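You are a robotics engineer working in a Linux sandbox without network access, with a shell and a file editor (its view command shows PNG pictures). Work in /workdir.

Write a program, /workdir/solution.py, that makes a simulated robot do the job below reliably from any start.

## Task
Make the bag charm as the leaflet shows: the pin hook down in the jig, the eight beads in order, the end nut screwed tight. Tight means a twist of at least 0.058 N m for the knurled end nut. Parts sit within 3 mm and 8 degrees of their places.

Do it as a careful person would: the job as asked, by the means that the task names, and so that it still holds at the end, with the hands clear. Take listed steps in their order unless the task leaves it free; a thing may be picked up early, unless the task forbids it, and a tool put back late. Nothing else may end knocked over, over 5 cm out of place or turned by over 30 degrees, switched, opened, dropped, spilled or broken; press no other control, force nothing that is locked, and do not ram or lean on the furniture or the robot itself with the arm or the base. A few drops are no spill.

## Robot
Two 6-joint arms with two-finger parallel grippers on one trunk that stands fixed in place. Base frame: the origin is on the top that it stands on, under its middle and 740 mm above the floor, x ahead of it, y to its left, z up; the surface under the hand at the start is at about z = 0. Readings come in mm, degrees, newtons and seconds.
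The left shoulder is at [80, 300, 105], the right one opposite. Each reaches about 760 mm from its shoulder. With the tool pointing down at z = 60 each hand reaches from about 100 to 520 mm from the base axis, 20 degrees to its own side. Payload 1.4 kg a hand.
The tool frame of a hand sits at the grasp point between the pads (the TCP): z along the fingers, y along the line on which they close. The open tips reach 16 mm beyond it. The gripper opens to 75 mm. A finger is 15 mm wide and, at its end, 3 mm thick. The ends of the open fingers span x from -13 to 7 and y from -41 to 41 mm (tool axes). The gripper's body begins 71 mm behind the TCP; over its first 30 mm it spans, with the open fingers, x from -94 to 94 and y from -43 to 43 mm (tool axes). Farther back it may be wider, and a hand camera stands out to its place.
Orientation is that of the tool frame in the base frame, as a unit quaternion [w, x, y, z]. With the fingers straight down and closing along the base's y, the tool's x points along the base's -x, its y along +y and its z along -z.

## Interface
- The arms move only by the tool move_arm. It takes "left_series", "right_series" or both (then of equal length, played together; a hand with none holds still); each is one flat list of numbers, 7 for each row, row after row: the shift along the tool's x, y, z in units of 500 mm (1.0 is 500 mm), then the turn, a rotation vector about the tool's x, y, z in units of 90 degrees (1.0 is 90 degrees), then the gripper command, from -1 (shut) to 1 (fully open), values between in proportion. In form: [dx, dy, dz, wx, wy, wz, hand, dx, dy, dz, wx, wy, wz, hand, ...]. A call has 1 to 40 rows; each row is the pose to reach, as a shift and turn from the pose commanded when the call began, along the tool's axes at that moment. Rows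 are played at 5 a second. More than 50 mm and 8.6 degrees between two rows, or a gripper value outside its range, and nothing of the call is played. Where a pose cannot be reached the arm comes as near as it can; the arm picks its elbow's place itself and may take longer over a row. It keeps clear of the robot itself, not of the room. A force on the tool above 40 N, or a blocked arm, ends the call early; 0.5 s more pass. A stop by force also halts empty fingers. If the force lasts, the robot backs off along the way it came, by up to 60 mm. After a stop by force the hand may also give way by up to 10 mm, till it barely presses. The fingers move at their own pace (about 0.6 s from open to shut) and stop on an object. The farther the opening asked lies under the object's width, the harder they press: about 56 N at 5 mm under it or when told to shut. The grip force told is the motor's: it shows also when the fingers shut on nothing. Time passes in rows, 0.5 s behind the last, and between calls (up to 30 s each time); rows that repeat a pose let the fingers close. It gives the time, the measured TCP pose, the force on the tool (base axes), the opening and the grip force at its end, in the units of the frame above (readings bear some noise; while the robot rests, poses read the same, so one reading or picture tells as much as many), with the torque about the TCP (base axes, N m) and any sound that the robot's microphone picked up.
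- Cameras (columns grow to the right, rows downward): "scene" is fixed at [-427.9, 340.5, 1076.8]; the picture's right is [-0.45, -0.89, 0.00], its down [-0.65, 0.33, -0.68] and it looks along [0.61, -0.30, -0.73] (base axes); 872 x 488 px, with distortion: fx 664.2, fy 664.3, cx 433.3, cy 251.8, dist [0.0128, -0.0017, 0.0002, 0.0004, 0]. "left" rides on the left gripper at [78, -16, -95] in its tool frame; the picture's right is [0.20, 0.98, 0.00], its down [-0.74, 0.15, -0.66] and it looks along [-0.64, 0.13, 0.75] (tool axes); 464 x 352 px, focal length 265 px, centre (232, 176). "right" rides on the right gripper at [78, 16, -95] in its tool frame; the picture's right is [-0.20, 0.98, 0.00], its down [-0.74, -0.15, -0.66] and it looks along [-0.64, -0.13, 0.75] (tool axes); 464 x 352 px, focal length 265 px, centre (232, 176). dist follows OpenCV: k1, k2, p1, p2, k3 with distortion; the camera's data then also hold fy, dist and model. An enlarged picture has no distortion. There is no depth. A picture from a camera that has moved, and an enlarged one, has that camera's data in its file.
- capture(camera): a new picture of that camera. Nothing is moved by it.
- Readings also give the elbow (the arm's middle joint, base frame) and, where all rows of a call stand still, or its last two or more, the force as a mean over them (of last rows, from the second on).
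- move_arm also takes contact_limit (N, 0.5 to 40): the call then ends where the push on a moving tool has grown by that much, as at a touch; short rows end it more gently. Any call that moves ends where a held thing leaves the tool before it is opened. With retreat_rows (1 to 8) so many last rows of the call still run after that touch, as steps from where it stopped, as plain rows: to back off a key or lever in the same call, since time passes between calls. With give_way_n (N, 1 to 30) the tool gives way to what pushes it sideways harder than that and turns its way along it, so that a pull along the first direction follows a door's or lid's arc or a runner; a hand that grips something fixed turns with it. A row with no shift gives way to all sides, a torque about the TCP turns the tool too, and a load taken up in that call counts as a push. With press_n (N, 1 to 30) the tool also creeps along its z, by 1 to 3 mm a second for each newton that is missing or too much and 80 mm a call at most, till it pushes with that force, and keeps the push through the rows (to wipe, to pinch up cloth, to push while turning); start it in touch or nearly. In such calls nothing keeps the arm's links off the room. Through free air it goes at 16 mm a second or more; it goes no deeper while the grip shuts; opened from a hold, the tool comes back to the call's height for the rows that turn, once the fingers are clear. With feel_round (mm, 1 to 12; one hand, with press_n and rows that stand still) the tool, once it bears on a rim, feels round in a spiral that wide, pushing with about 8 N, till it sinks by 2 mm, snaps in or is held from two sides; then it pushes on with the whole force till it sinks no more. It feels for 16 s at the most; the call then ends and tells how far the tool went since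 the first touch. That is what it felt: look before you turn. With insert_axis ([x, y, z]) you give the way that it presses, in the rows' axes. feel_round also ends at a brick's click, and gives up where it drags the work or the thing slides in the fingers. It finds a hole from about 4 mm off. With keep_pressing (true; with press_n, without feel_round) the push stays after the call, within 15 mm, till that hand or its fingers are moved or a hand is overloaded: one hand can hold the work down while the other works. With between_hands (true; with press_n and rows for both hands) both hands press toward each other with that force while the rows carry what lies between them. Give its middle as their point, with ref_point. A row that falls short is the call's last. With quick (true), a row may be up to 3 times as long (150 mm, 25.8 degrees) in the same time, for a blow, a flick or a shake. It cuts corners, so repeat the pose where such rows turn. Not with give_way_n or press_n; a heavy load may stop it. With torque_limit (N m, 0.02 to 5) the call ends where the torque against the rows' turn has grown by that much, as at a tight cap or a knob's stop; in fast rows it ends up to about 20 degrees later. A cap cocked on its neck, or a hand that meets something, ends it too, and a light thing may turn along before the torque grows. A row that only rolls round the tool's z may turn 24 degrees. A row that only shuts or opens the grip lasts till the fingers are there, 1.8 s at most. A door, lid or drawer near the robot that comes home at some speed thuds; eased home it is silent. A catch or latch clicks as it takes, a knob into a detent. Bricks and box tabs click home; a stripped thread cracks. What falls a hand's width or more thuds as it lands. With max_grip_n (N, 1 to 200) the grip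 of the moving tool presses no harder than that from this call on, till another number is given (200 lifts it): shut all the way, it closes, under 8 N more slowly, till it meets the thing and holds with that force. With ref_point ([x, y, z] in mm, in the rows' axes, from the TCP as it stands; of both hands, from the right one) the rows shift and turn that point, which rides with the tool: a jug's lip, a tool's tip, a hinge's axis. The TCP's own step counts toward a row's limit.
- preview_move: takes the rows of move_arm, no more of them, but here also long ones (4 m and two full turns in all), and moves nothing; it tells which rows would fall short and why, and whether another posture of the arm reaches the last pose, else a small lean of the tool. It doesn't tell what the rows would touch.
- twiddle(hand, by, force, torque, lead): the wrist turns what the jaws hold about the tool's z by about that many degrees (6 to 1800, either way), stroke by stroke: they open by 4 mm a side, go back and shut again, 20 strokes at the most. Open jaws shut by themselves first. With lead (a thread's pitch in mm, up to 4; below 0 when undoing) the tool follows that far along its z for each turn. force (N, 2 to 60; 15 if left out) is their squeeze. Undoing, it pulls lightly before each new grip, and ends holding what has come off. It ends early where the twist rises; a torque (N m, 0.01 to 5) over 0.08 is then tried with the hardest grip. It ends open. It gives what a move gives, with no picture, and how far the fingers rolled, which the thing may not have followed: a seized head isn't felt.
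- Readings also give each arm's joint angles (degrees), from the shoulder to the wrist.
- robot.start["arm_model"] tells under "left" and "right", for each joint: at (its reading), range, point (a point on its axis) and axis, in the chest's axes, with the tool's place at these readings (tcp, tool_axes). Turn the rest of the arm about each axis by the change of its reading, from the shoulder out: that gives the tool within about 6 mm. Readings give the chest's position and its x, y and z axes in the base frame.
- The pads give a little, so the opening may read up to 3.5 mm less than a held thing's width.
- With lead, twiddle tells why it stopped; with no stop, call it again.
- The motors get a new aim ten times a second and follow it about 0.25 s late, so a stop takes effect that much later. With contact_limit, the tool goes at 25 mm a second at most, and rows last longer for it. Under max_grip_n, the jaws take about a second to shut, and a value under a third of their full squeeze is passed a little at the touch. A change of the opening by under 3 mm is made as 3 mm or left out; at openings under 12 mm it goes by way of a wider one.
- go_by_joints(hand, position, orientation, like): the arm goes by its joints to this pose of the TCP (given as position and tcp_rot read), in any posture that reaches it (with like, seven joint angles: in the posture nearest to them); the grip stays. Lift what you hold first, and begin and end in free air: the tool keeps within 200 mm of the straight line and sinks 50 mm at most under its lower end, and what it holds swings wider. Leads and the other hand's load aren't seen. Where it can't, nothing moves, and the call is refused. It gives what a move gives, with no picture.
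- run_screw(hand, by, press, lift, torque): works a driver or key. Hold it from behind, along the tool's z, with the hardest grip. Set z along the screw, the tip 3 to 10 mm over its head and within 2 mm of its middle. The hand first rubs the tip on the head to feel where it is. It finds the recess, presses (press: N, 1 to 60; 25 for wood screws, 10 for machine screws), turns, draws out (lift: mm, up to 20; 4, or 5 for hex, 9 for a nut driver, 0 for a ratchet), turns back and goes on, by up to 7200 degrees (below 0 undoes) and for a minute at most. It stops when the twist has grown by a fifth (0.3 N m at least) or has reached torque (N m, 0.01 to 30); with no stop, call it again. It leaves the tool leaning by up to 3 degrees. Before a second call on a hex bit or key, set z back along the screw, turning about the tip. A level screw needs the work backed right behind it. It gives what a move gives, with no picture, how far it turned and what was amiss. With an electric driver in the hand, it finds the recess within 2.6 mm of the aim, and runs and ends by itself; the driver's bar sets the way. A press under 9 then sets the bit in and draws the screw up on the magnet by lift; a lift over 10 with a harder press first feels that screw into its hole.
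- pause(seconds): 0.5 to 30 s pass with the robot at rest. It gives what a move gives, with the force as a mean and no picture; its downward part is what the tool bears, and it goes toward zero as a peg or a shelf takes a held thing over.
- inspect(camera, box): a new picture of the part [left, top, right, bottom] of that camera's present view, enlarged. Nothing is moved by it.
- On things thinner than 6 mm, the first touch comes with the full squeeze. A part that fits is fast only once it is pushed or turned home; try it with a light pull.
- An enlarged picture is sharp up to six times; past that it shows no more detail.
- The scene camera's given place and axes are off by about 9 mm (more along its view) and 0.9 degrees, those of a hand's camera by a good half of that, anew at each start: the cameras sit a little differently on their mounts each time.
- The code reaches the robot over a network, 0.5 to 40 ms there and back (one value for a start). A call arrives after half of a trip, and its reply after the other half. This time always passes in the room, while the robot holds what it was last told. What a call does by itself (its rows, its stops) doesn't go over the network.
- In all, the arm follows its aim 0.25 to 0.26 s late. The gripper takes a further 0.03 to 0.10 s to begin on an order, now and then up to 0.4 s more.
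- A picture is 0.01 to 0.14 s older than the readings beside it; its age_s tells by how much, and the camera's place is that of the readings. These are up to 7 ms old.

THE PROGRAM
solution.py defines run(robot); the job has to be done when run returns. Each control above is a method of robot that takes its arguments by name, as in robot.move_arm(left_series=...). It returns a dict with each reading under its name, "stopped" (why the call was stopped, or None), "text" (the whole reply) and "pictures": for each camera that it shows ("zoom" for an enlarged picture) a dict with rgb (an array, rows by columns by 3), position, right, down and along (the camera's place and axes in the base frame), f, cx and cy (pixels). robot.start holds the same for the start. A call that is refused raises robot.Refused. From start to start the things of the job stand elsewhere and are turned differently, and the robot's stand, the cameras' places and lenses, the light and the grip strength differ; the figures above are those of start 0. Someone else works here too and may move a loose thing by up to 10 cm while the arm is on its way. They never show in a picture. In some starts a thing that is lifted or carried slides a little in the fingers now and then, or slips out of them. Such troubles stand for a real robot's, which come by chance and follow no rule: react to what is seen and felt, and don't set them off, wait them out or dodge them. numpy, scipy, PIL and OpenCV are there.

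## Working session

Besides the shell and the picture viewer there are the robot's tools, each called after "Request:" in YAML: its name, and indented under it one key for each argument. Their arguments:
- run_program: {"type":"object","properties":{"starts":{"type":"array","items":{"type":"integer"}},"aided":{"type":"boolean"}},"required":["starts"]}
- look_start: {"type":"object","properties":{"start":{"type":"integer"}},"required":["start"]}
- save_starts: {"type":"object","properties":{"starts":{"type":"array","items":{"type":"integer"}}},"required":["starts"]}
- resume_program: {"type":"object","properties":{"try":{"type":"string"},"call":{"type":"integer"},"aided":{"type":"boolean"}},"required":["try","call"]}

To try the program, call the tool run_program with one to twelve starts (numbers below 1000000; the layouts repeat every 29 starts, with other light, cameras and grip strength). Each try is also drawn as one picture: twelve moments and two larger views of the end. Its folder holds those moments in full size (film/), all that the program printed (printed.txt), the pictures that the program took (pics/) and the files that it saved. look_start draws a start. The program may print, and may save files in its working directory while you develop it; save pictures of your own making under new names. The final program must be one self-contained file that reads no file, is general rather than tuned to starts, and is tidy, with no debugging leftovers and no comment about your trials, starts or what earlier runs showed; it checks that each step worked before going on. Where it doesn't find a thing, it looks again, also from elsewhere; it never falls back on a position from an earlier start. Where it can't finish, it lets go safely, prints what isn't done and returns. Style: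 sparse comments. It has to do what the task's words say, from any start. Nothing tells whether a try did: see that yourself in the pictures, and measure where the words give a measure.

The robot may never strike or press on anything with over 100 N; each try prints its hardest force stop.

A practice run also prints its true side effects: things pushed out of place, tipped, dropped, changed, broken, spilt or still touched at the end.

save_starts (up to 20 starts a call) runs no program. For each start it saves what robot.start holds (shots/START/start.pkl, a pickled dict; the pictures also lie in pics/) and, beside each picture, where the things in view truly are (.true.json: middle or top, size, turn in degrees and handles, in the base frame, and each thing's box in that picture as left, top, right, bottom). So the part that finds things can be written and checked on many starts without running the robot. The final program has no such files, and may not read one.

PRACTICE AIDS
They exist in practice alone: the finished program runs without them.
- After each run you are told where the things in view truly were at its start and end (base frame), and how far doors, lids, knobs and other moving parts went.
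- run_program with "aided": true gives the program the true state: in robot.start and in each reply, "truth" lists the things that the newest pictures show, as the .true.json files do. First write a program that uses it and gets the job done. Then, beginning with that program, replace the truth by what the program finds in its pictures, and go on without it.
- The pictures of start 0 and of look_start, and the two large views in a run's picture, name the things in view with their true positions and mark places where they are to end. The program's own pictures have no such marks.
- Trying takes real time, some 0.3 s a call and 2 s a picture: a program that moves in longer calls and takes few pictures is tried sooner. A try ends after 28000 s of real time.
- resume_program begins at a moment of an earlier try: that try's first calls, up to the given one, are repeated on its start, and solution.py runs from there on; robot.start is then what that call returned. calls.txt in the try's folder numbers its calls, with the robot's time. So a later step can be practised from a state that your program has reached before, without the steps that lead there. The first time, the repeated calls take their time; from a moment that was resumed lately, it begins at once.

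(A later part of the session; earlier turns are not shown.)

```bash
cd /workdir && cat src/scene.py
```

```text
# --------------------------------------------------------------- the bench

class Part:
    def __init__(self, kind, pose):
        self.kind, (self.p, self.R) = kind, pose
        self.placed = False

    @property
    def pose(self):
        return self.p, self.R

    def spheres(self):
        return np.array([[0, 0, 0, 0.6 * max(self.kind.width, self.kind.height)]])

    def distance(self, points):
        x, y, z = np.moveaxis((points - self.p) @ self.R, -1, 0)
        half = self.kind.width / 2
        if self.kind.square:
            return to_box(np.stack([x, y, z], -1), 0, 0.0, half)
        d = np.stack([np.hypot(x, y) - half + 2, np.abs(z) - self.kind.height / 2 + 2], -1)
        return norm(np.maximum(d, 0)) + np.minimum(d.max(-1), 0) - 2


class Pin(Part):
    def __init__(self, pose):
        super().__init__(PIN, pose)

    def spheres(self):
        return np.array([(0, 0, z, 9) for z in np.arange(-19, PIN_TIP, 16)])

    def at(self, z):
        return self.p + z * self.R[:, 2]

    def distance(self, points):
        hook = to_box((points - self.p) @ self.R, -12.5 * UP, 0.0, np.array([8.8, 6, 15.5]))
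        return np.minimum(hook, to_rod(points, self.p, self.at(PIN_TIP), 1.5))


def to_fixture(points, pose, boxes):
    """Distance to boxes (x, y, half length, half width, height) that stand on the table."""
    local = (points - pose[0]) @ pose[1]
    return np.min([to_box(local, np.array([x, y, 0]), 0.0, np.array(half)) for x, y, *half in boxes], 0)


BOARD_BOXES = [(0, 0, 85, 60, 10)] + [(x, y, 1.5, 1.5, 16) for x in (-55, 0, 55) for y in (-30, 30)]
CLUTTER_TOP = 85.0
WALL = 535.0        # how far behind the jig the wall runs, on the leaflet's side
JIG_BOXES = [(0, 0, 40, 25, JIG_TOP), (0, 0, 62, 13, 3), (-51, 0, 5, 5, 6), (51, 0, 5, 5, 6)]
REST_BOXES = [(0, 0, 65, 20, 6), (-50, 0, 5, 20, 25), (50, 0, 5, 20, 25)]


def coarse_spheres(side, q):
    centres, radii = arm_spheres(*chain(side, q), hand_spheres(side, 75))
    keep = (radii > 8) | (np.arange(len(radii)) % 5 == 0)
    return centres[..., keep, :], radii[keep]


def between_arms(side, q, others_q):
    """How far two arms are from where the robot's own guard would keep them apart."""
    (centres, radii), (others, sizes) = coarse_spheres(side, q), coarse_spheres(OTHER[side], others_q)
    return ((norm(centres[..., None, :] - others) - sizes).min(-1) - radii).min(-1) - 52


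def leeway(arm, q, other=None, daring=0.0):
    """How far the arm is from where the robot's own guard, going by the motors' angles, would halt it."""
    centres, radii = coarse_spheres(arm.side, q)
    hand, reach = centres[..., :-10, :], radii[:-10] - daring
    gaps = [to_rod(centres, *post) - radii - margin + min(daring, 20) for post, margin in zip(POSTS, (20, 16))]
    gaps += [to_rod(hand, *post) - reach - 28 for post in POSTS[2:]] + [to_feet(hand) - reach - 16]
    gaps.append((norm(hand[..., None, :] - centres[..., None, -3:, :]) - radii[-3:]).min(-1) - reach - 10)
    wrist = chain(arm.side, q)[0][..., 3:4, :] - shoulder(arm.side)
    gaps.append(np.sum(wrist * (spin(2, q[..., :1]) @ X), -1) - 45)     # the arm is singular over its shoulder
    column = shoulder(arm.side) * [1, -1, 1]
    gaps.append(to_rod(centres, column, column + 180 * UP, 40) - radii - 48 + daring)
    apart = between_arms(arm.side, q, other.joints) + daring if other else np.inf
    return np.minimum(np.concatenate(gaps, -1).min(-1), apart)


class Bench:
    """The cameras, the arms and what is known of the things on the table."""

    def __init__(self, robot):
        self.robot = robot
        self.arms = {side: Arm(robot, side) for side in SIDE}
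        self.scene = FixedCamera(robot.start["pictures"]["scene"])
        self.cameras = [self.scene] + list(self.arms.values())
        self.tables = {}
        for camera in self.cameras:
            self.note_table(camera, robot.start["pictures"][camera.side]["rgb"])
        self.leaflet, self.leaflet_doubt = None, 0.0
        self.boards, self.jig, self.rest, self.clutter = [], None, None, None
        self.pin, self.parts, self.views = None, [], []
        self.grasp, self.tight, self.daring = None, False, 0.0
        self.setbacks, self.rng = 0, np.random.default_rng(0)

    def whim(self, count=None):
        """Noise on merits that grows with the setbacks in a step, so that it is not tried the same way again."""
        return self.rng.normal(0, 0.08 * min(max(self.setbacks - 1, 0), 4), count)

    def other(self, arm):
        return self.arms[OTHER[arm.side]]

    def add(self, part):
        if part.kind is PIN:
            self.pin = part
        else:
            self.parts.append(part)

    def remove(self, part):
        self.pin = None if part is self.pin else self.pin
        self.parts = [other for other in self.parts if other is not part]

    def charm(self):
        """The parts that are in place, from the pin up."""
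        return [part for part in [self.pin] + self.parts if part is not None and part.placed]

    def stack_top(self):
        """How far up the pin the beads reach."""
        return COLLAR + sum(part.kind.height for part in self.charm()[1:] if part.kind is not NUT)

    def levels(self, low):
        """The shapes and heights of the collar and the parts on the pin that reach above low."""
        parts = [(part.kind, (part.p - self.pin.p)[2]) for part in self.charm()[1:]]
        return [(DISC, 0.0)] * bool(low < COLLAR) + [(kind.shape, z) for kind, z in parts if z + kind.height / 2 > low]

    def note_table(self, camera, rgb):
        colour = table_colour(rgb)
        if colour is not None:
            self.tables.setdefault(camera.side, []).append(colour)

    def make_view(self, camera, picture):
        seen = self.tables.get(camera.side) or sum(self.tables.values(), [])
        view = View(camera, picture, np.median(seen, 0))
        view.hands = [(arm, view.joints if arm is camera else arm.joints, arm.opening) for arm in self.arms.values()]
        view.update()
        return view

    def capture(self, camera):
        picture = self.robot.capture(camera=camera.side)["pictures"][camera.side]
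        self.note_table(camera, picture["rgb"])
        return self.make_view(camera, picture)

    def zoom(self, camera, uv, factor):
        size = np.array(self.robot.start["pictures"][camera.side]["rgb"].shape[1::-1])
        half = size / (2 * np.clip(factor, 1, 6))
        uv = np.clip(uv, half, size - half)
        box = np.r_[uv - half, uv + half].round(2).tolist()
        return self.make_view(camera, self.robot.inspect(camera=camera.side, box=box)["pictures"]["zoom"])

    def close_up(self, camera, place, radius):
        """An enlarged picture of what lies within radius of a place."""
        picture = self.robot.start["pictures"][camera.side]
        eye, axes = camera.camera_pose(camera.joints)
        v = (place - eye) @ axes
        uv = v[:2] / v[2] * picture["f"] + [picture["cx"], picture["cy"]]
        return self.zoom(camera, uv, len(picture["rgb"]) / 2 / (radius * picture["f"] * norm(v) / v[2] ** 2))

    def robot_mask(self, view):
        """The pixels in which the robot may show."""
        mask = np.zeros(view.rgb.shape[:2], bool)
        for arm, q, opening in view.hands:
            mask |= paint_spheres(view, *arm.spheres(q, opening))
        for a, b, radius in POSTS:
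            mask |= paint_spheres(view, np.linspace(a, b, int(norm(b - a) / 25) + 2), np.full(99, radius))
        if view.camera is self.scene:
            dark = cv2.blur(view.rgb[..., 0], (5, 5)) < 0.6 * np.exp(view.table[0])
            size = int(view.f / 35)
            mask |= cv2.dilate(cv2.erode(dark.astype(np.uint8), np.ones((size, size))), np.ones((2 * size,) * 2)) > 0
        return mask

    def hidden(self, view):
        return self.robot_mask(view) | paint_hull(view, leaflet_points(*self.leaflet, self.leaflet_doubt / 2))

    def note_leaflet(self, views, doubt):
        self.leaflet, self.leaflet_doubt = find_leaflet(views, [self.robot_mask(view) for view in views]), doubt

    def fixtures(self):
        found = [(board, BOARD_BOXES) for board in self.boards] + [(self.jig, JIG_BOXES), (self.rest, REST_BOXES)]
        return [(pose, boxes) for pose, boxes in found if pose is not None]

    def ground(self, p):
        """The level of what lies under a point."""
        under = [boxes[0][4] for pose, boxes in self.fixtures() if to_fixture(p * [1, 1, 0], pose, boxes[:1]) < 0]
        return max(under, default=0.0)

    def distance(self, points, without=()):
        """From points to the nearest thing that is not an arm."""
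        foot, yaw = self.leaflet
        slide = spin(2, yaw) @ X * self.leaflet_doubt
        d = [to_leaflet(points, foot + s * slide, yaw) - self.leaflet_doubt / 4 for s in (-1, 1)]
        floor = CLUTTER_TOP if self.clutter is None else 0
        d = np.min(d + [to_feet(points, 20.0 if self.daring < 20 else 3.0), points[..., 2] - floor], 0)
        if self.jig is not None:
            centre, R = self.jig
            d = np.minimum(d, WALL - (points - centre) @ R[:, 1] * np.sign((foot - centre) @ R[:, 1]))
        low = points[..., 2] < 90
        for pose, boxes in self.fixtures():
            if not any(pose is thing for thing in without):
                near = low & (norm(points - pose[0]) < 190)
                d[near] = np.minimum(d[near], to_fixture(points[near], pose, boxes))
        if self.clutter is not None and self.daring < 20 and not any(self.clutter is thing for thing in without):
            d = np.minimum(d, np.hypot(Mosaic.at(self.clutter, points), np.maximum(points[..., 2] - CLUTTER_TOP, 0)))
        for thing in self.parts + [self.pin]:
            if thing is not None and not any(thing is other for other in without):
                near = norm(points - thing.p) < (260 if thing is self.pin else 90)
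                d[near] = np.minimum(d[near], thing.distance(points[near]))
        return d

    def clearance(self, arm, q, opening=None, without=()):
        """The least gap between the arm and anything else: as it is, or empty at the given opening."""
        if opening is None:
            hand = np.r_[hand_spheres(arm.side, max(arm.opening, arm.grip)), arm.load]
        else:
            hand = hand_spheres(arm.side, opening)
        centres, radii = arm_spheres(*arm.links(q), hand)
        room = (self.distance(centres[..., :-3, :], without) - 1.15 * radii[:-3]).min(-1)
        other = None if any(self.other(arm) is thing for thing in without) else self.other(arm)
        if other:
            bulky = (radii > 8) | (np.arange(len(radii)) % 5 == 0)
            room = np.minimum(room, (self.to_arm(other, centres[..., bulky, :]) - radii[bulky]).min(-1) - 15)
        for refused in arm.refused:
            room = np.minimum(room, 8 * (np.abs(q - refused).max(-1) / DEG - 4))
        return np.minimum(room, 4 * leeway(arm, q, other, self.daring))

    def to_arm(self, arm, points, q=None):
        centres, radii = arm.spheres(arm.joints if q is None else q, arm.opening)
        bulky = (radii > 5) | (np.arange(len(radii)) % 5 == 0)
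        return (norm(points[..., None, :] - centres[bulky]) - radii[bulky]).min(-1)

    def sight(self, eyes, target, arms, without, skip):
        """How clear the lines from eyes to the target are: the least gap beside them, per distance from it."""
        steps = skip + np.array([0, 3, 7, 12, 20, 30, 45, 60, 80, 100, 125, 150, 180, 220, 270, 330, 400, 480])
        steps = np.minimum(steps, norm(eyes - target)[..., None] - 40)
        points = target + unit(eyes - target)[..., None, :] * steps[..., None]
        gaps = np.min([self.distance(points, without)] + [self.to_arm(arm, points) for arm in arms], 0)
        return (gaps / np.minimum(steps, 60)).min(-1)

    def make_room(self, arm, q, margin):
        """Parks the other arm if it is empty and in the way of these joint angles, or of any in a row of them."""
        other = self.other(arm)
        wanted = np.minimum(self.clearance(arm, q, without=[other]), margin)
        if not len(other.load) and (self.clearance(arm, q) < wanted).any():
            self.park(other, q)

    def way(self, arm, q, margin):
        return find_path(arm.joints, q, lambda qs: self.clearance(arm, qs), margin)

    def steer(self, arm, q, margin):
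        """Takes the arm to these joint angles if a way keeps the margin, slower on a tight one."""
        path = self.way(arm, q, margin)
        if path:
            arm.follow(path[1:], min(1.7 * margin, 36.0))
        return bool(path)

    def travel(self, arm, q, margin=22.0, grip=None):
        """Takes the arm to these joint angles and this grip; the other arm gives way if it has to."""
        if grip is not None and grip < arm.grip:
            arm.set_grip(grip)
        self.make_room(arm, q, margin)
        if not self.steer(arm, q, margin):
            if not len(self.other(arm).load):
                self.park(self.other(arm), q)
            if not any(self.steer(arm, q, share * margin) for share in (0.8, 0.5)):
                raise Trouble("no clear way for the arm")
        if grip is not None and grip > arm.grip:
            arm.set_grip(grip)

    def polar_pose(self, arm, inward, radius, height, swing, tilt):
        """Joints for a pose given about the shoulder (degrees), drawn in until it is clear; or None."""
        direction = -SIDE[arm.side] * inward * DEG
        radii = np.arange(radius, 130, -20.0)
        points = shoulder(arm.side) * [1, 1, 0] + radii[:, None] * (spin(2, direction) @ X) + height * UP
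        q, room = arm.reach(points, orient(direction - SIDE[arm.side] * swing * DEG, tilt * DEG))
        good = np.flatnonzero((room > 4) & (self.clearance(arm, q) > 18))
        return q[good[0]] if len(good) else None

    def park(self, arm, others_goal=None):
        """Folds the arm beside its foot, or else stretches it away, clear of where the other arm is to go."""
        other = self.other(arm)
        goals = np.reshape([] if others_goal is None else others_goal, (-1, 6))
        for radius, inward in itertools.product((190, 370), (-60, -80, -30, 0, 30, 60, -110, 90)):
            q = self.polar_pose(arm, inward, radius, 190, 0, 15 if radius < 300 else 25)
            if q is None:
                continue
            centres, radii = arm.spheres(q, arm.opening)
            if all((self.to_arm(other, centres, goal) - radii).min() > 65 for goal in goals):
                if np.abs(q - arm.joints).max() < 3 * DEG or self.steer(arm, q, 22.0) or self.steer(arm, q, 11.0):
                    return
                raise Trouble("no clear way for the arm")
        if len(goals):
            beside, alone = (leeway(other, goals, there, self.daring).min() for there in (arm, None))
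            if beside < min(-10, alone):
                other.refused.append(goals[-1])
                raise Trouble("the arms are in each other's way")

    def viewpoint(self, arm, target, merit, ranges, without, skip):
        """The merit of the best place for the arm's camera, how clear the sight is there, and its joint angles.

        Where room is short, the target may come to lie at a side of the picture.
        """
        other = self.other(arm)
        busy = len(other.load) > 0
        sides = (0, -0.62, 0.62) if busy or self.setbacks else 0
        heading, tilt, far, side = grid(np.arange(0, 360, 10) * DEG, np.arange(-20, 75, 10) * DEG, ranges, sides)
        R, (place, axes) = orient(heading, tilt), arm.camera_in_tool()
        way = np.einsum("nij,nj->ni", R @ axes, unit(side[:, None] * X + [0, -0.17, 1]))
        eye = target - far[:, None] * way
        q, room = arm.reach(eye - R @ place, R)
        keep = (room > 6) & ((eye - R @ place)[:, 2] > 60)
        keep[keep] = self.clearance(arm, q[keep], 75, [] if busy else [other]) > 22
        if not keep.any():
            return -np.inf, -1, None
        q, eye, far, way, side = q[keep], eye[keep], far[keep], way[keep], side[keep]
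        clear = np.minimum(self.sight(eye, target, [other] * busy, without, skip), 0.15)
        score = merit(-way) + 8 * clear - far / 700 - side ** 2 - 0.15 * np.abs(q - arm.joints).max(1) + self.whim(len(q))
        best = np.argsort(-score)[:40]
        if busy:
            score[best] += self.clearance(arm, np.linspace(arm.joints, q[best], 9)[1:-1], 75).min(0) > 5
        return score.max(), clear[score.argmax()], q[score.argmax()]

    def look(self, target, merit, ranges=(190, 240, 300, 370), without=(), skip=5.0, either=False):
        """Points an empty hand's camera at the target from the direction with most merit; gives that arm.

        The arm that is better placed is taken if it sees the target clearly, unless either is asked for.
        """
        options = {}
        for arm in sorted(self.arms.values(), key=lambda arm: abs(norm((target - shoulder(arm.side))[:2]) - 300)):
            if not len(arm.load) and (either or all(clear < 0.1 for _, clear, _ in options.values())):
                options[arm] = self.viewpoint(arm, target, merit, ranges, without, skip)
        arm = max(options, key=lambda arm: options[arm][0])
        (_, clear, q), other = options[arm], self.other(arm)
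        if q is None:
            raise Trouble("no place to look from")
        if self.sight(arm.camera_pose(q)[0], target, [other], without, skip) < clear - 0.01:
            self.park(other, q)
        if np.abs(q - arm.joints).max() > 4 * DEG or arm.grip < 70:
            self.travel(arm, q, grip=75)
        return arm
```

```bash
cd /workdir && cat src/arm.py src/exp_peg.py src/full.py; cat runs/063_start2121/out.txt | head -60
```

```text
# -------------------------------------------------------------------- arms

def picture_axes(picture):
    axes = np.array([picture["right"], picture["down"], picture["along"]], float).T
    return Rotation.from_matrix(axes).as_matrix()


class Arm:
    """One arm with its camera. Joint angles are the motors'; poses are true ones, by the calibration."""

    # joint offsets, sag per N m, camera shift and turn, shift and tilt of the arm's foot, wrist play
    USUAL = np.r_[np.array([0, 0.4, 0, 0, 0, 0, 0, 0.03, 0.08, 0.2, 0.6, 0]) * DEG, np.zeros(6), 2.7, 0, 0,
                  np.array([0, -0.9, 0.3]) * DEG]
    SPREAD = np.r_[np.array([1, 0.7, 0.7, 2.8, 1.8, 3, 0.001, 0.06, 0.1, 0.4, 0.6, 0.3]) * DEG, 3.5, 3.5, 9.0,
                   [0.5 * DEG] * 3, 3.5, 3.0, 3.0, np.array([0.35, 0.4, 0.2]) * DEG]

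    def __init__(self, robot, side):
        self.robot, self.side = robot, side
        self.errors = self.USUAL.copy()
        self.reading = robot.start
        self.aim = self.read_pose()
        self.grip, self.load, self.refused = self.opening, np.zeros((0, 4)), []
        picture = robot.start["pictures"][side]
        p, R = self.aim
        self.mount = R.T @ (picture["position"] - p), R.T @ picture_axes(picture)

    @property
    def opening(self):
        return self.reading[self.side + "_opening"]

    def read_pose(self):
        w, *xyz = self.reading[self.side + "_tcp_rot"]
        return np.array(self.reading[self.side + "_position"]), Rotation.from_quat(xyz + [w]).as_matrix()

    @property
    def joints(self):
        return ik(self.side, *self.read_pose())[0]

    @property
    def aimed_joints(self):
        return ik(self.side, *self.aim)[0]

    @property
    def pose(self):
        return self.pose_at(self.joints)

    @property
    def aimed_pose(self):
        return self.pose_at(self.aimed_joints)

    def joint_error(self, q, errors):
        load = gravity_load(self.side, q)
        return errors[:6] + errors[6:12] * load + np.eye(6)[4] * errors[23] * np.tanh(load / 0.1)

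    def foot(self, errors):
        place, tilt = shoulder(self.side) * [1, 1, 0], turn([*errors[21:23], 0])
        return place + errors[18:21] + 235 * errors[3] * X - tilt @ place, tilt

    def links(self, q, errors=None):
        errors = self.errors if errors is None else errors
        points, R = chain(self.side, q + self.joint_error(q, errors))
        shift, tilt = self.foot(errors)
        return shift + points @ tilt.T, tilt @ R

    def pose_at(self, q, errors=None):
        points, R = self.links(q, errors)
        return points[..., 4, :], R

    def reach(self, p, R):
        """Joint angles for a pose, and the room that the motors have left there in degrees."""
        shift, tilt = self.foot(self.errors)
        bent, room = ik(self.side, (p - shift) @ tilt, tilt.T @ R)
        q = bent - self.joint_error(bent - self.joint_error(bent - self.errors[:6], self.errors), self.errors)
        return q, np.minimum(joint_room(q), room + 3)

    def spheres(self, q, opening):
        return arm_spheres(*self.links(q), np.r_[hand_spheres(self.side, opening), self.load])

    def camera_in_tool(self, errors=None):
        errors = self.errors if errors is None else errors
        return self.mount[0] + self.mount[1] @ errors[12:15], self.mount[1] @ turn(errors[15:18])

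    def camera_pose(self, q, errors=None):
        p, R = self.pose_at(q, errors)
        shift, axes = self.camera_in_tool(errors)
        return p + R @ shift, R @ axes

    def picture_joints(self, picture):
        R = picture_axes(picture) @ self.mount[1].T
        return ik(self.side, picture["position"] - R @ self.mount[0], R)[0]

    def rows(self, joints, grip):
        (p, R), (points, axes) = self.aim, fk(self.side, joints)
        rows = np.c_[(points - p) @ R / 500, rotvec(R.T @ axes) / (np.pi / 2),
                     np.full(len(joints), np.clip(grip / 37.5 - 1, -1, 1))]
        return {self.side + "_series": rows.ravel().tolist()}

    def may_pass(self, joints, grip, vias=()):
        """Whether the robot's own guard lets the arm take all of these joint angles, coming by way of the vias."""
        corners = [self.aimed_joints, *vias, joints[0]]
        lead = np.concatenate([np.linspace(a, b, 30 // (len(vias) + 1)) for a, b in zip(corners, corners[1:])])
        text = self.robot.preview_move(**self.rows(np.r_[lead, joints], grip))["text"]
        short = re.search(r"fall short: row ([\d, ]+)", text)
        return not short or int(short[1].split(",")[-1]) <= len(lead)

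    def play(self, joints, grip=None, **options):
        """Plays joint angles as rows."""
        self.grip = self.grip if grip is None else grip
        for first in range(0, len(joints), 40):
            part = joints[first:first + 40]
            self.reading = self.robot.move_arm(**self.rows(part, self.grip), **options)
            self.aim, why, text = fk(self.side, part[-1]), self.reading["stopped"], self.reading["text"]
            if why or (self.strayed(2.5) and "out of reach" in text):
                self.refused.append(part[-1])
                self.aim = self.read_pose()
                raise Trouble(why or "the arm did not get to a pose")
        if self.strayed(12):    # it may still be swinging
            self.reading = {**self.robot.pause(seconds=1.0), "text": text}

    def strayed(self, by):
        p, R = self.read_pose()
        return norm(p - self.aim[0]) + 150 * norm(rotvec(R.T @ self.aim[1])) > by

    def pace(self, joints, step):
        """Rows along a finely sampled way: even steps, eased at both ends."""
        points, axes = fk(self.side, joints)
        turns = norm(rotvec(np.swapaxes(axes[:-1], 1, 2) @ axes[1:]))
        cost = np.maximum(norm(np.diff(points, axis=0)) / step, turns / min(7.5 * DEG, step * 0.5 * DEG))
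        cost = np.r_[0, np.cumsum(cost + 1e-9)]
        count = int(np.ceil(cost[-1])) + 1
        speed = np.ones(count)
        speed[[0, -1]] = 0.5
        at = np.cumsum(speed) / speed.sum() * cost[-1]
        return np.stack([np.interp(at, cost, j) for j in joints.T], 1)

    def follow(self, corners, step):
        corners = [self.aimed_joints] + list(corners)
        fine = np.concatenate([np.linspace(a, b, 40) for a, b in zip(corners, corners[1:])])
        self.play(self.pace(fine, step))
        if self.strayed(10):
            self.aim = self.read_pose()

    def way_to(self, p, R):
        """The joint angles along a straight way of the aim; None if it leaves the arm's reach."""
        p0, R0 = self.aimed_pose
        share = np.linspace(0, 1, 30)[:, None]
        joints, room = self.reach(p0 + share * (p - p0), R0 @ turn(share * rotvec(R0.T @ R)))
        return None if room.min() < min(0, room[0] - 0.5) else joints

    def line(self, p, R, step=12.0):
        joints = self.way_to(p, R)
        if joints is None:
            raise Trouble("a pose is out of reach")
        self.play(self.pace(joints, step))

    def shift(self, by, swing=(0, 0, 0), step=12.0):
        p, R = self.aimed_pose
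        self.line(p + by, turn(swing) @ R, step)

    def may_shift(self, by):
        p, R = self.aimed_pose
        joints = self.way_to(p + by, R)
        return joints is not None and self.may_pass(joints[2::3], self.grip)

    def back_off(self, by):
        """Draws the hand back along its fingers, or as nearly so as the joints and the robot's guard allow."""
        R = self.aimed_pose[1]
        for length, slant in itertools.product((by, by / 2), (0, 0.4, -0.4, 1, -1, 2.5)):
            way = length * unit(slant * np.sign(R[2, 0]) * R[:, 0] - R[:, 2])
            if way[2] > -1 and self.may_shift(way):
                return self.shift(way)

    def go(self, p, R, tolerance=0.7, tries=3, step=12.0):
        """Moves straight until the pose that is read is the given one."""
        start = self.aimed_pose
        for _ in range(tries):
            self.shift(p - self.pose[0], rotvec(R @ self.pose[1].T), step)
            if self.strayed(30) or "leant on" in self.reading["text"]:
                self.refused.append(self.aimed_joints)
                self.line(*start)
                raise Trouble("the arm is blocked")
            if norm(p - self.pose[0]) < tolerance:
                return

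    def set_grip(self, opening, **options):
        self.play(np.array([self.aimed_joints] * 2), opening, **options)

    def twist(self, about):
        """The torque on the tool about the vertical through a point, as a mean of three readings."""
        readings = [self.reading] + [self.robot.pause(seconds=0.5) for _ in range(2)]
        force, torque = (np.mean([each[self.side + name] for each in readings], 0) for name in ("_force", "_torque"))
        return (torque + np.cross(self.pose[0] - about, force) / 1000)[2]
CAP=2000
def board_true(b,near):
    b.robot.capture(camera='scene'); T=[t for t in TRUTH if t['name']=='bead board' and norm((np.array(t['centre'])-near)[:2])<80]
    if not T:
        b.robot.capture(camera='right'); T=[t for t in TRUTH if t['name']=='bead board' and norm((np.array(t['centre'])-near)[:2])<80]
    return '%s y%.0f t%.0f'%(np.array(T[0]['centre'],int),T[0]['yaw'],T[0]['tilt']) if T else '?'
def experiment(b):
    take_stock(b); stand_pin(b)
    part=next(p for p in b.parts if p.kind.name=='gold' and pegged_to(b,p)); near=pegged_to(b,part)[0]
    say('BOARD before',board_true(b,near))
    old=check_held
    def spy(grasp):
        if sys._getframe(1).f_code.co_name=='pull_off':
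            h=b.other(grasp.arm); say('BOARD',board_true(b,near),'tip',(h.pose[0]+16*h.pose[1][:,2]).round(),'F',h.reading[h.side+'_force'],'bead',grasp.held()[0].round(),'F',grasp.arm.reading[grasp.arm.side+'_force'])
        return old(grasp)
    globals()['check_held']=spy
    examine(b,part); restage(b,part)
    for a in b.arms.values(): b.park(a)
    say('BOARD after',board_true(b,near))
trace_calls('hunt','find_part','find_pin','examine','examine_pin','plan','take','carry','put_down','measure','align','refit','confirm','lower','beside_pin','spot_held',
            'permitted','stance','straighten','nudge','square_up','grip_nut','handy_way','restage','nut_gap','sound_out','sweep','let_go','edge_away','examine_hook','idle_twist','recover','crown_grasp','Bench.park')
_go=Arm.go
def logged_go(self,p,R=None,**k):
    r=_go(self,p,R,**k); say('      go',self.side,p.round(1),'err',(self.pose[0]-p).round(1),'F',self.reading[self.side+'_force'],'open',self.opening); return r
Arm.go=logged_go
def say_truth(b):
    if not TRUTH or b.jig is None: return
    b.robot.capture(camera='scene')
    say('TRUTH',' | '.join('%s %s y%.0f t%.0f'%(t['name'].split()[0],np.array(t['centre'],int),t['yaw'],t['tilt']) for t in sorted(TRUTH,key=lambda t:t['centre'][2]) if norm((t['centre']-b.jig[0])[:2])<25 and t['name'].split()[0] in('charm','purple','knurled')))
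def stepped(fn):
    def step(b,*a):
        say('STEP',fn.__name__,*map(brief,a))
        try: fn(b,*a)
        except Trouble as e: say('MISHAP',fn.__name__,e); raise
        except Exception as e: say('MISHAP BUG',traceback.format_exc()[-1200:]); raise
        finally: dump(b)
        if fn.__name__=='take_stock': say('jig',b.jig[0],bearing(b.jig[1][:,0])/DEG,'rest',b.rest and b.rest[0],' '.join(map(brief,b.parts)))
        say_truth(b); checkpoint(b,'%s%d'%(fn.__name__,len(b.charm())))
    return step
for n in ('take_stock','stand_pin','thread','start_nut','screw','recover'): globals()[n]=stepped(globals()[n])
_set_grip=Arm.set_grip
def logged_grip(self,o,**k):
    tw=lambda: self.reading[self.side+'_torque'][2]
    before=tw(); r=_set_grip(self,o,**k)
    if sys._getframe(1).f_code.co_name=='screw': say('      TWIST %.2f -> %.2f'%(before,tw()),' '.join('%s%.0f'%(t['name'][0],t['yaw']) for t in TRUTH if t['name'].split()[0] in('charm','purple','knurled')))
    if o==0: say('      shut',self.side,k.get('max_grip_n'),'->',self.opening)
    return r
Arm.set_grip=logged_grip
def run(robot):
    b=dev_bench(robot)
    try: finish(b)
    except Exception as e: say(traceback.format_exc()); print('FAILED',e)
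    import resource; say('END rss',resource.getrusage(0).ru_maxrss/1e3,'cpu',time.process_time())
    dump(b)
_twist=Arm.twist
def logged_twist(self,about):
    got=[self.reading]; real=self.robot
    class Spy:
        def pause(_,**k): got.append(real.pause(**k)); return got[-1]
    self.robot=Spy()
    try: t=_twist(self,about)
    finally: self.robot=real
    F=np.mean([r[self.side+'_force'] for r in got],0)
    say('      MEAN %.3f tcp %.3f'%(t,np.mean([r[self.side+'_torque'][2] for r in got])),sys._getframe(1).f_code.co_name,[r[self.side+'_torque'][2] for r in got],'F',F.round(1),'lever',(self.pose[0]-about)[:2].round(1),'grip',self.reading[self.side+'_finger_force']); return t
Arm.twist=logged_twist
_finish=finish
def finish(b):
    _finish(b); say_truth(b)
class OutOfTime(BaseException): pass
_getattr=Proxy.__getattr__
def capped(self,name):
    if time.time()-T0>globals().get('CAP',2700): say('MISHAP OUT OF TIME'); raise OutOfTime()
    return _getattr(self,name)
Proxy.__getattr__=capped
def run(robot):
    b=dev_bench(robot)
    try: globals().get('experiment',finish)(b)
    except (Exception,OutOfTime) as e: say(traceback.format_exc()[-1500:]); print('FAILED',e)
    import resource; say('END rss',resource.getrusage(0).ru_maxrss/1e3,'cpu',time.process_time())
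    dump(b)
   0 c0 STEP take_stock
   3 c2  park(left) -> None
   5 c3  park(right) -> None
  18 c13  park(right) -> None
  68 c81  park(left) -> None
 111 c133  park(right) -> None
 223 c135  hunt(nut [29] None 3) -> nut@[249.6  49.    7.6] z[0. 0. 1.]
 223 c135 jig [279.03 152.53   0.05] 90.18520398499828 rest [425.74 -34.87  -0.01] teal@[403.1 168.7   9.8] z[0. 0. 1.] teal@[302.2 302.8  20.1] z[0. 0. 1.] purple@[171.1 105.4   8.4] z[0. 0. 1.] orange@[133.   -8.8  11.5] z[0. 0. 1.] pink@[344.8 -76.   19. ] z[0. 0. 1.] green@[370.8 393.5  18.6] z[0. 0. 1.] white@[371.7  97.9   8.8] z[0. 0. 1.] white@[201.7 405.1   9. ] z[0. 0. 1.] gold@[240.1 208.7   4.2] z[0. 0. 1.] gold@[ 291.5 -136.9   15. ] z[0. 0. 1.] black@[312.9 336.1  20.2] z[0. 0. 1.] nut@[249.6  49.    7.6] z[0. 0. 1.]
 224 c136 TRUTH 
 224 c136 checkpoint take_stock0
 224 c136 STEP stand_pin
 236 c139     park(right [-0.63  0.59  1.18  1.14  0.08  0.2 ]) -> None
 240 c141    examine_hook([428.16  28.07  21.5 ] arr) -> True
 240 c141   examine_pin([425.74 -34.87  21.49] [ 0.03  1.   -0.  ]) -> True
 240 c141  find_pin() -> None
 253 c141  plan(pin@[428.5  27.8  21.5] z[-0.03 -1.    0.  ]) -> grasp(left hp[47.8  0.  23.9] axis[-0.97  0.   -0.26] open19)
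 259 c144   refit(pin@[428.5  27.8  21.5] z[-0.03 -1.    0.  ] (v113)) -> None
 261 c147       go left [414.7 -28.   41.7] err [0.1 0.3 0.6] F [1.6, -3.8, 0.1] open 19.0
 262 c148   refit(pin@[429.7  28.3  21.6] z[-0.01 -1.   -0.01] (v113,v114)) -> None
 264 c151       go left [422.4 -24.2  30.6] err [0.5 0.2 1. ] F [-2.1, 2.1, 0.3] open 19.0
 266 c152       shut left 25 -> 2.2
 267 c154  take(grasp(left hp[47.8  0.  23.9] axis[-0.97  0.   -0.26] open19)) -> None
 270 c155  carry(grasp(left hp[47.2 -0.2 23.8] axis[-0.97  0.   -0.26] open19)) -> (arr,[279.03 152.53  33.55])
 272 c157       go left [275.4 162.6 118.3] err [ 0.3  0.3 -0.4] F [0.7, -1.6, -2.3] open 2.2
 280 c160    spot_held(v116 grasp(left hp[47.2 -0.2 23.8] axis[-0.97  0.   -0.26] open19) (([279.74 152.61  66.17],arr)) True) -> fit([281.9 153.2  66.4] z[-0.01  0.02  1.  ] s0.59 e49 sh0.35)
 285 c162    spot_held(v117 grasp(left hp[47.2 -0.2 23.8] axis[-0.97  0.   -0.26] open19) (([281.92 153.22  66.36],arr),([279.74 152.61  66.17],arr)) True) -> fit([280.2 151.3  67. ] z[-0.    0.01  1.  ] s0.63 e56 sh0.35)
 285 c162   measure(grasp(left hp[47.2 -0.2 23.8] axis[-0.97  0.   -0.26] open19) [279.03 152.53  51.55] 36 (,([279.03 152.53  33.55],arr))) -> ([281.8  153.52  66.26],arr)
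 289 c165       go left [273.6 161.3 118.3] err [-0.6  0.1 -0.4] F [-0.7, -0.8, -2.1] open 2.3
 290 c167    spot_held(v119 grasp(left hp[47.2  2.  23.7] axis[-0.96  0.   -0.27] open19) (([278.44 152.65  66.13],arr)) True) -> fit([277.8 152.   66.3] z[-0.  0.  1.] s0.62 e57 sh0.36)
 294 c169    spot_held(v120 grasp(left hp[47.2  2.  23.7] axis[-0.96  0.   -0.27] open19) (([277.79 151.98  66.27],arr),([278.44 152.65  66.13],arr)) True) -> fit([278.4 153.3  66. ] z[0. 0. 1.] s0.65 e60 sh0.36)
 295 c169   measure(grasp(left hp[47.2  2.  23.7] axis[-0.96  0.   -0.27] open19) [279.03 152.53  51.55] 36 (,([279.03 152.53  33.55],arr))) -> ([278.52 153.06  65.97],arr)
 295 c169  align(grasp(left hp[47.2 -0.2 23.8] axis[-0.97  0.   -0.26] open19) [279.03 152.53  66.55] arr [279.03 152.53  51.55] 36 (,([279.03 152.53  33.55],arr))) -> arr
 297 c170       go left [273.7 160.8 107.5] err [ 1.1 -0.3 -1.1] F [-1.0, -0.2, 0.3] open 2.3
 299 c171       go left [273.7 160.8 100.5] err [-0.8 -0.4  2.3] F [0.4, 0.8, 0.4] open 2.3
 300 c172       go left [273.7 160.8  93.5] err [-0.   0.7 -1.2] F [-1.1, -1.0, 2.8] open 2.3
 302 c173       go left [273.7 160.8  85. ] err [ 0.4 -0.   1. ] F [-1.9, 1.4, 3.9] open 2.3
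 302 c173  lower(grasp(left hp[47.4  2.2 23.4] axis[-0.96  0.   -0.27] open19) arr arr) -> True
 304 c178  confirm(pin@[279.  152.5  33.5] z[0. 0. 1.]) -> fit([279.4 152.7  33.6] z[-0. -0.  1.] s0.64 e75 sh0.46)
 309 c182   stance(1.80) -> ([278.92 152.24  33.42],arr)
 309 c182  straighten() -> None
 310 c183 TRUTH charm [280 150  93] y-90 t0
 310 c183 checkpoint stand_pin1
 311 c184 BOARD before [316 -83   8] y-82 t0
 313 c186  examine(gold@[ 291.5 -136.9   15. ] z[0. 0. 1.]) -> True
 314 c186   handy_way(left [320.46 518.55   0.  ] gold@[ 291.6 -135.9   14.5] z[-0.  0.  1.]) -> ([ 0.77  0.64 -0.  ],1.00)
 314 c186   handy_way(right [ 276.66 -261.8     0.  ] gold@[ 291.6 -135.9   14.5] z[-0.  0.  1.]) -> ([ 0.98  0.17 -0.  ],1.00)
 326 c186   plan(gold@[ 291.6 -135.9   14.5] z[-0.  0.  1.]) -> grasp(left hp[-1.5  0.  14. ] axis[ 0.57  0.   -0.82] open34)
 337 c188    park(right [-0.74  0.75  1.23  1.06  0.66 -1.66]) -> None
 340 c190    refit(gold@[ 291.6 -135.9   14.5] z[-0.  0.  1.] (v126)) -> None
 343 c193       go left [ 297.8 -126.1   39.1] err [ 0.3 -1.3  0.6] F [-4.0, 2.7, -0.4] open 35.0
 343 c194    refit(gold@[ 287.8 -137.8   14.5] z[ 0. -0.  1.] (v126,v127)) -> None
 345 c196       go left [ 293.9 -131.3   28. ] err [-0.2  0.3 -0. ] F [-0.4, 1.3, 2.3] open 35.0
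 348 c197       shut left 25 -> 17.6
 350 c198       shut right None -> 0.0
 365 c201       go right [ 313.  -164.2   26.1] err [0.3 0.6 0.3] F [-0.5, -3.2, 0.3] open 0.0
 371 c203    STRAYED right 17.6 mm 4.9 deg rows 7 [  0.74   5.   142.57  25.85 -38.43 104.83] [  1.28   5.79 143.19  24.58 -33.51 105.03]
 372 c204       shut left 200 -> 17.1
 379 c206    STRAYED left 14.0 mm 3.5 deg rows 7 [ -46.56   44.63   74.34   54.49   34.61 -100.22] [-46.66  43.94  74.46  53.24  37.45 -99.97]
 383 c207    TEXT move_arm the left forearm leant on something, up to 17 N | stops so far: 1 | stopped in row 8 (left hand): the arm was blocked; the commanded pose is now the measured one
 383 c207      AT [('left', [306.3, -144.5, 44.1], [-0.252, -0.219, 0.933, -0.134]), ('right', [321.7, -154.4, 25.1], [-0.231, 0.716, 0.6, 0.271])]
```

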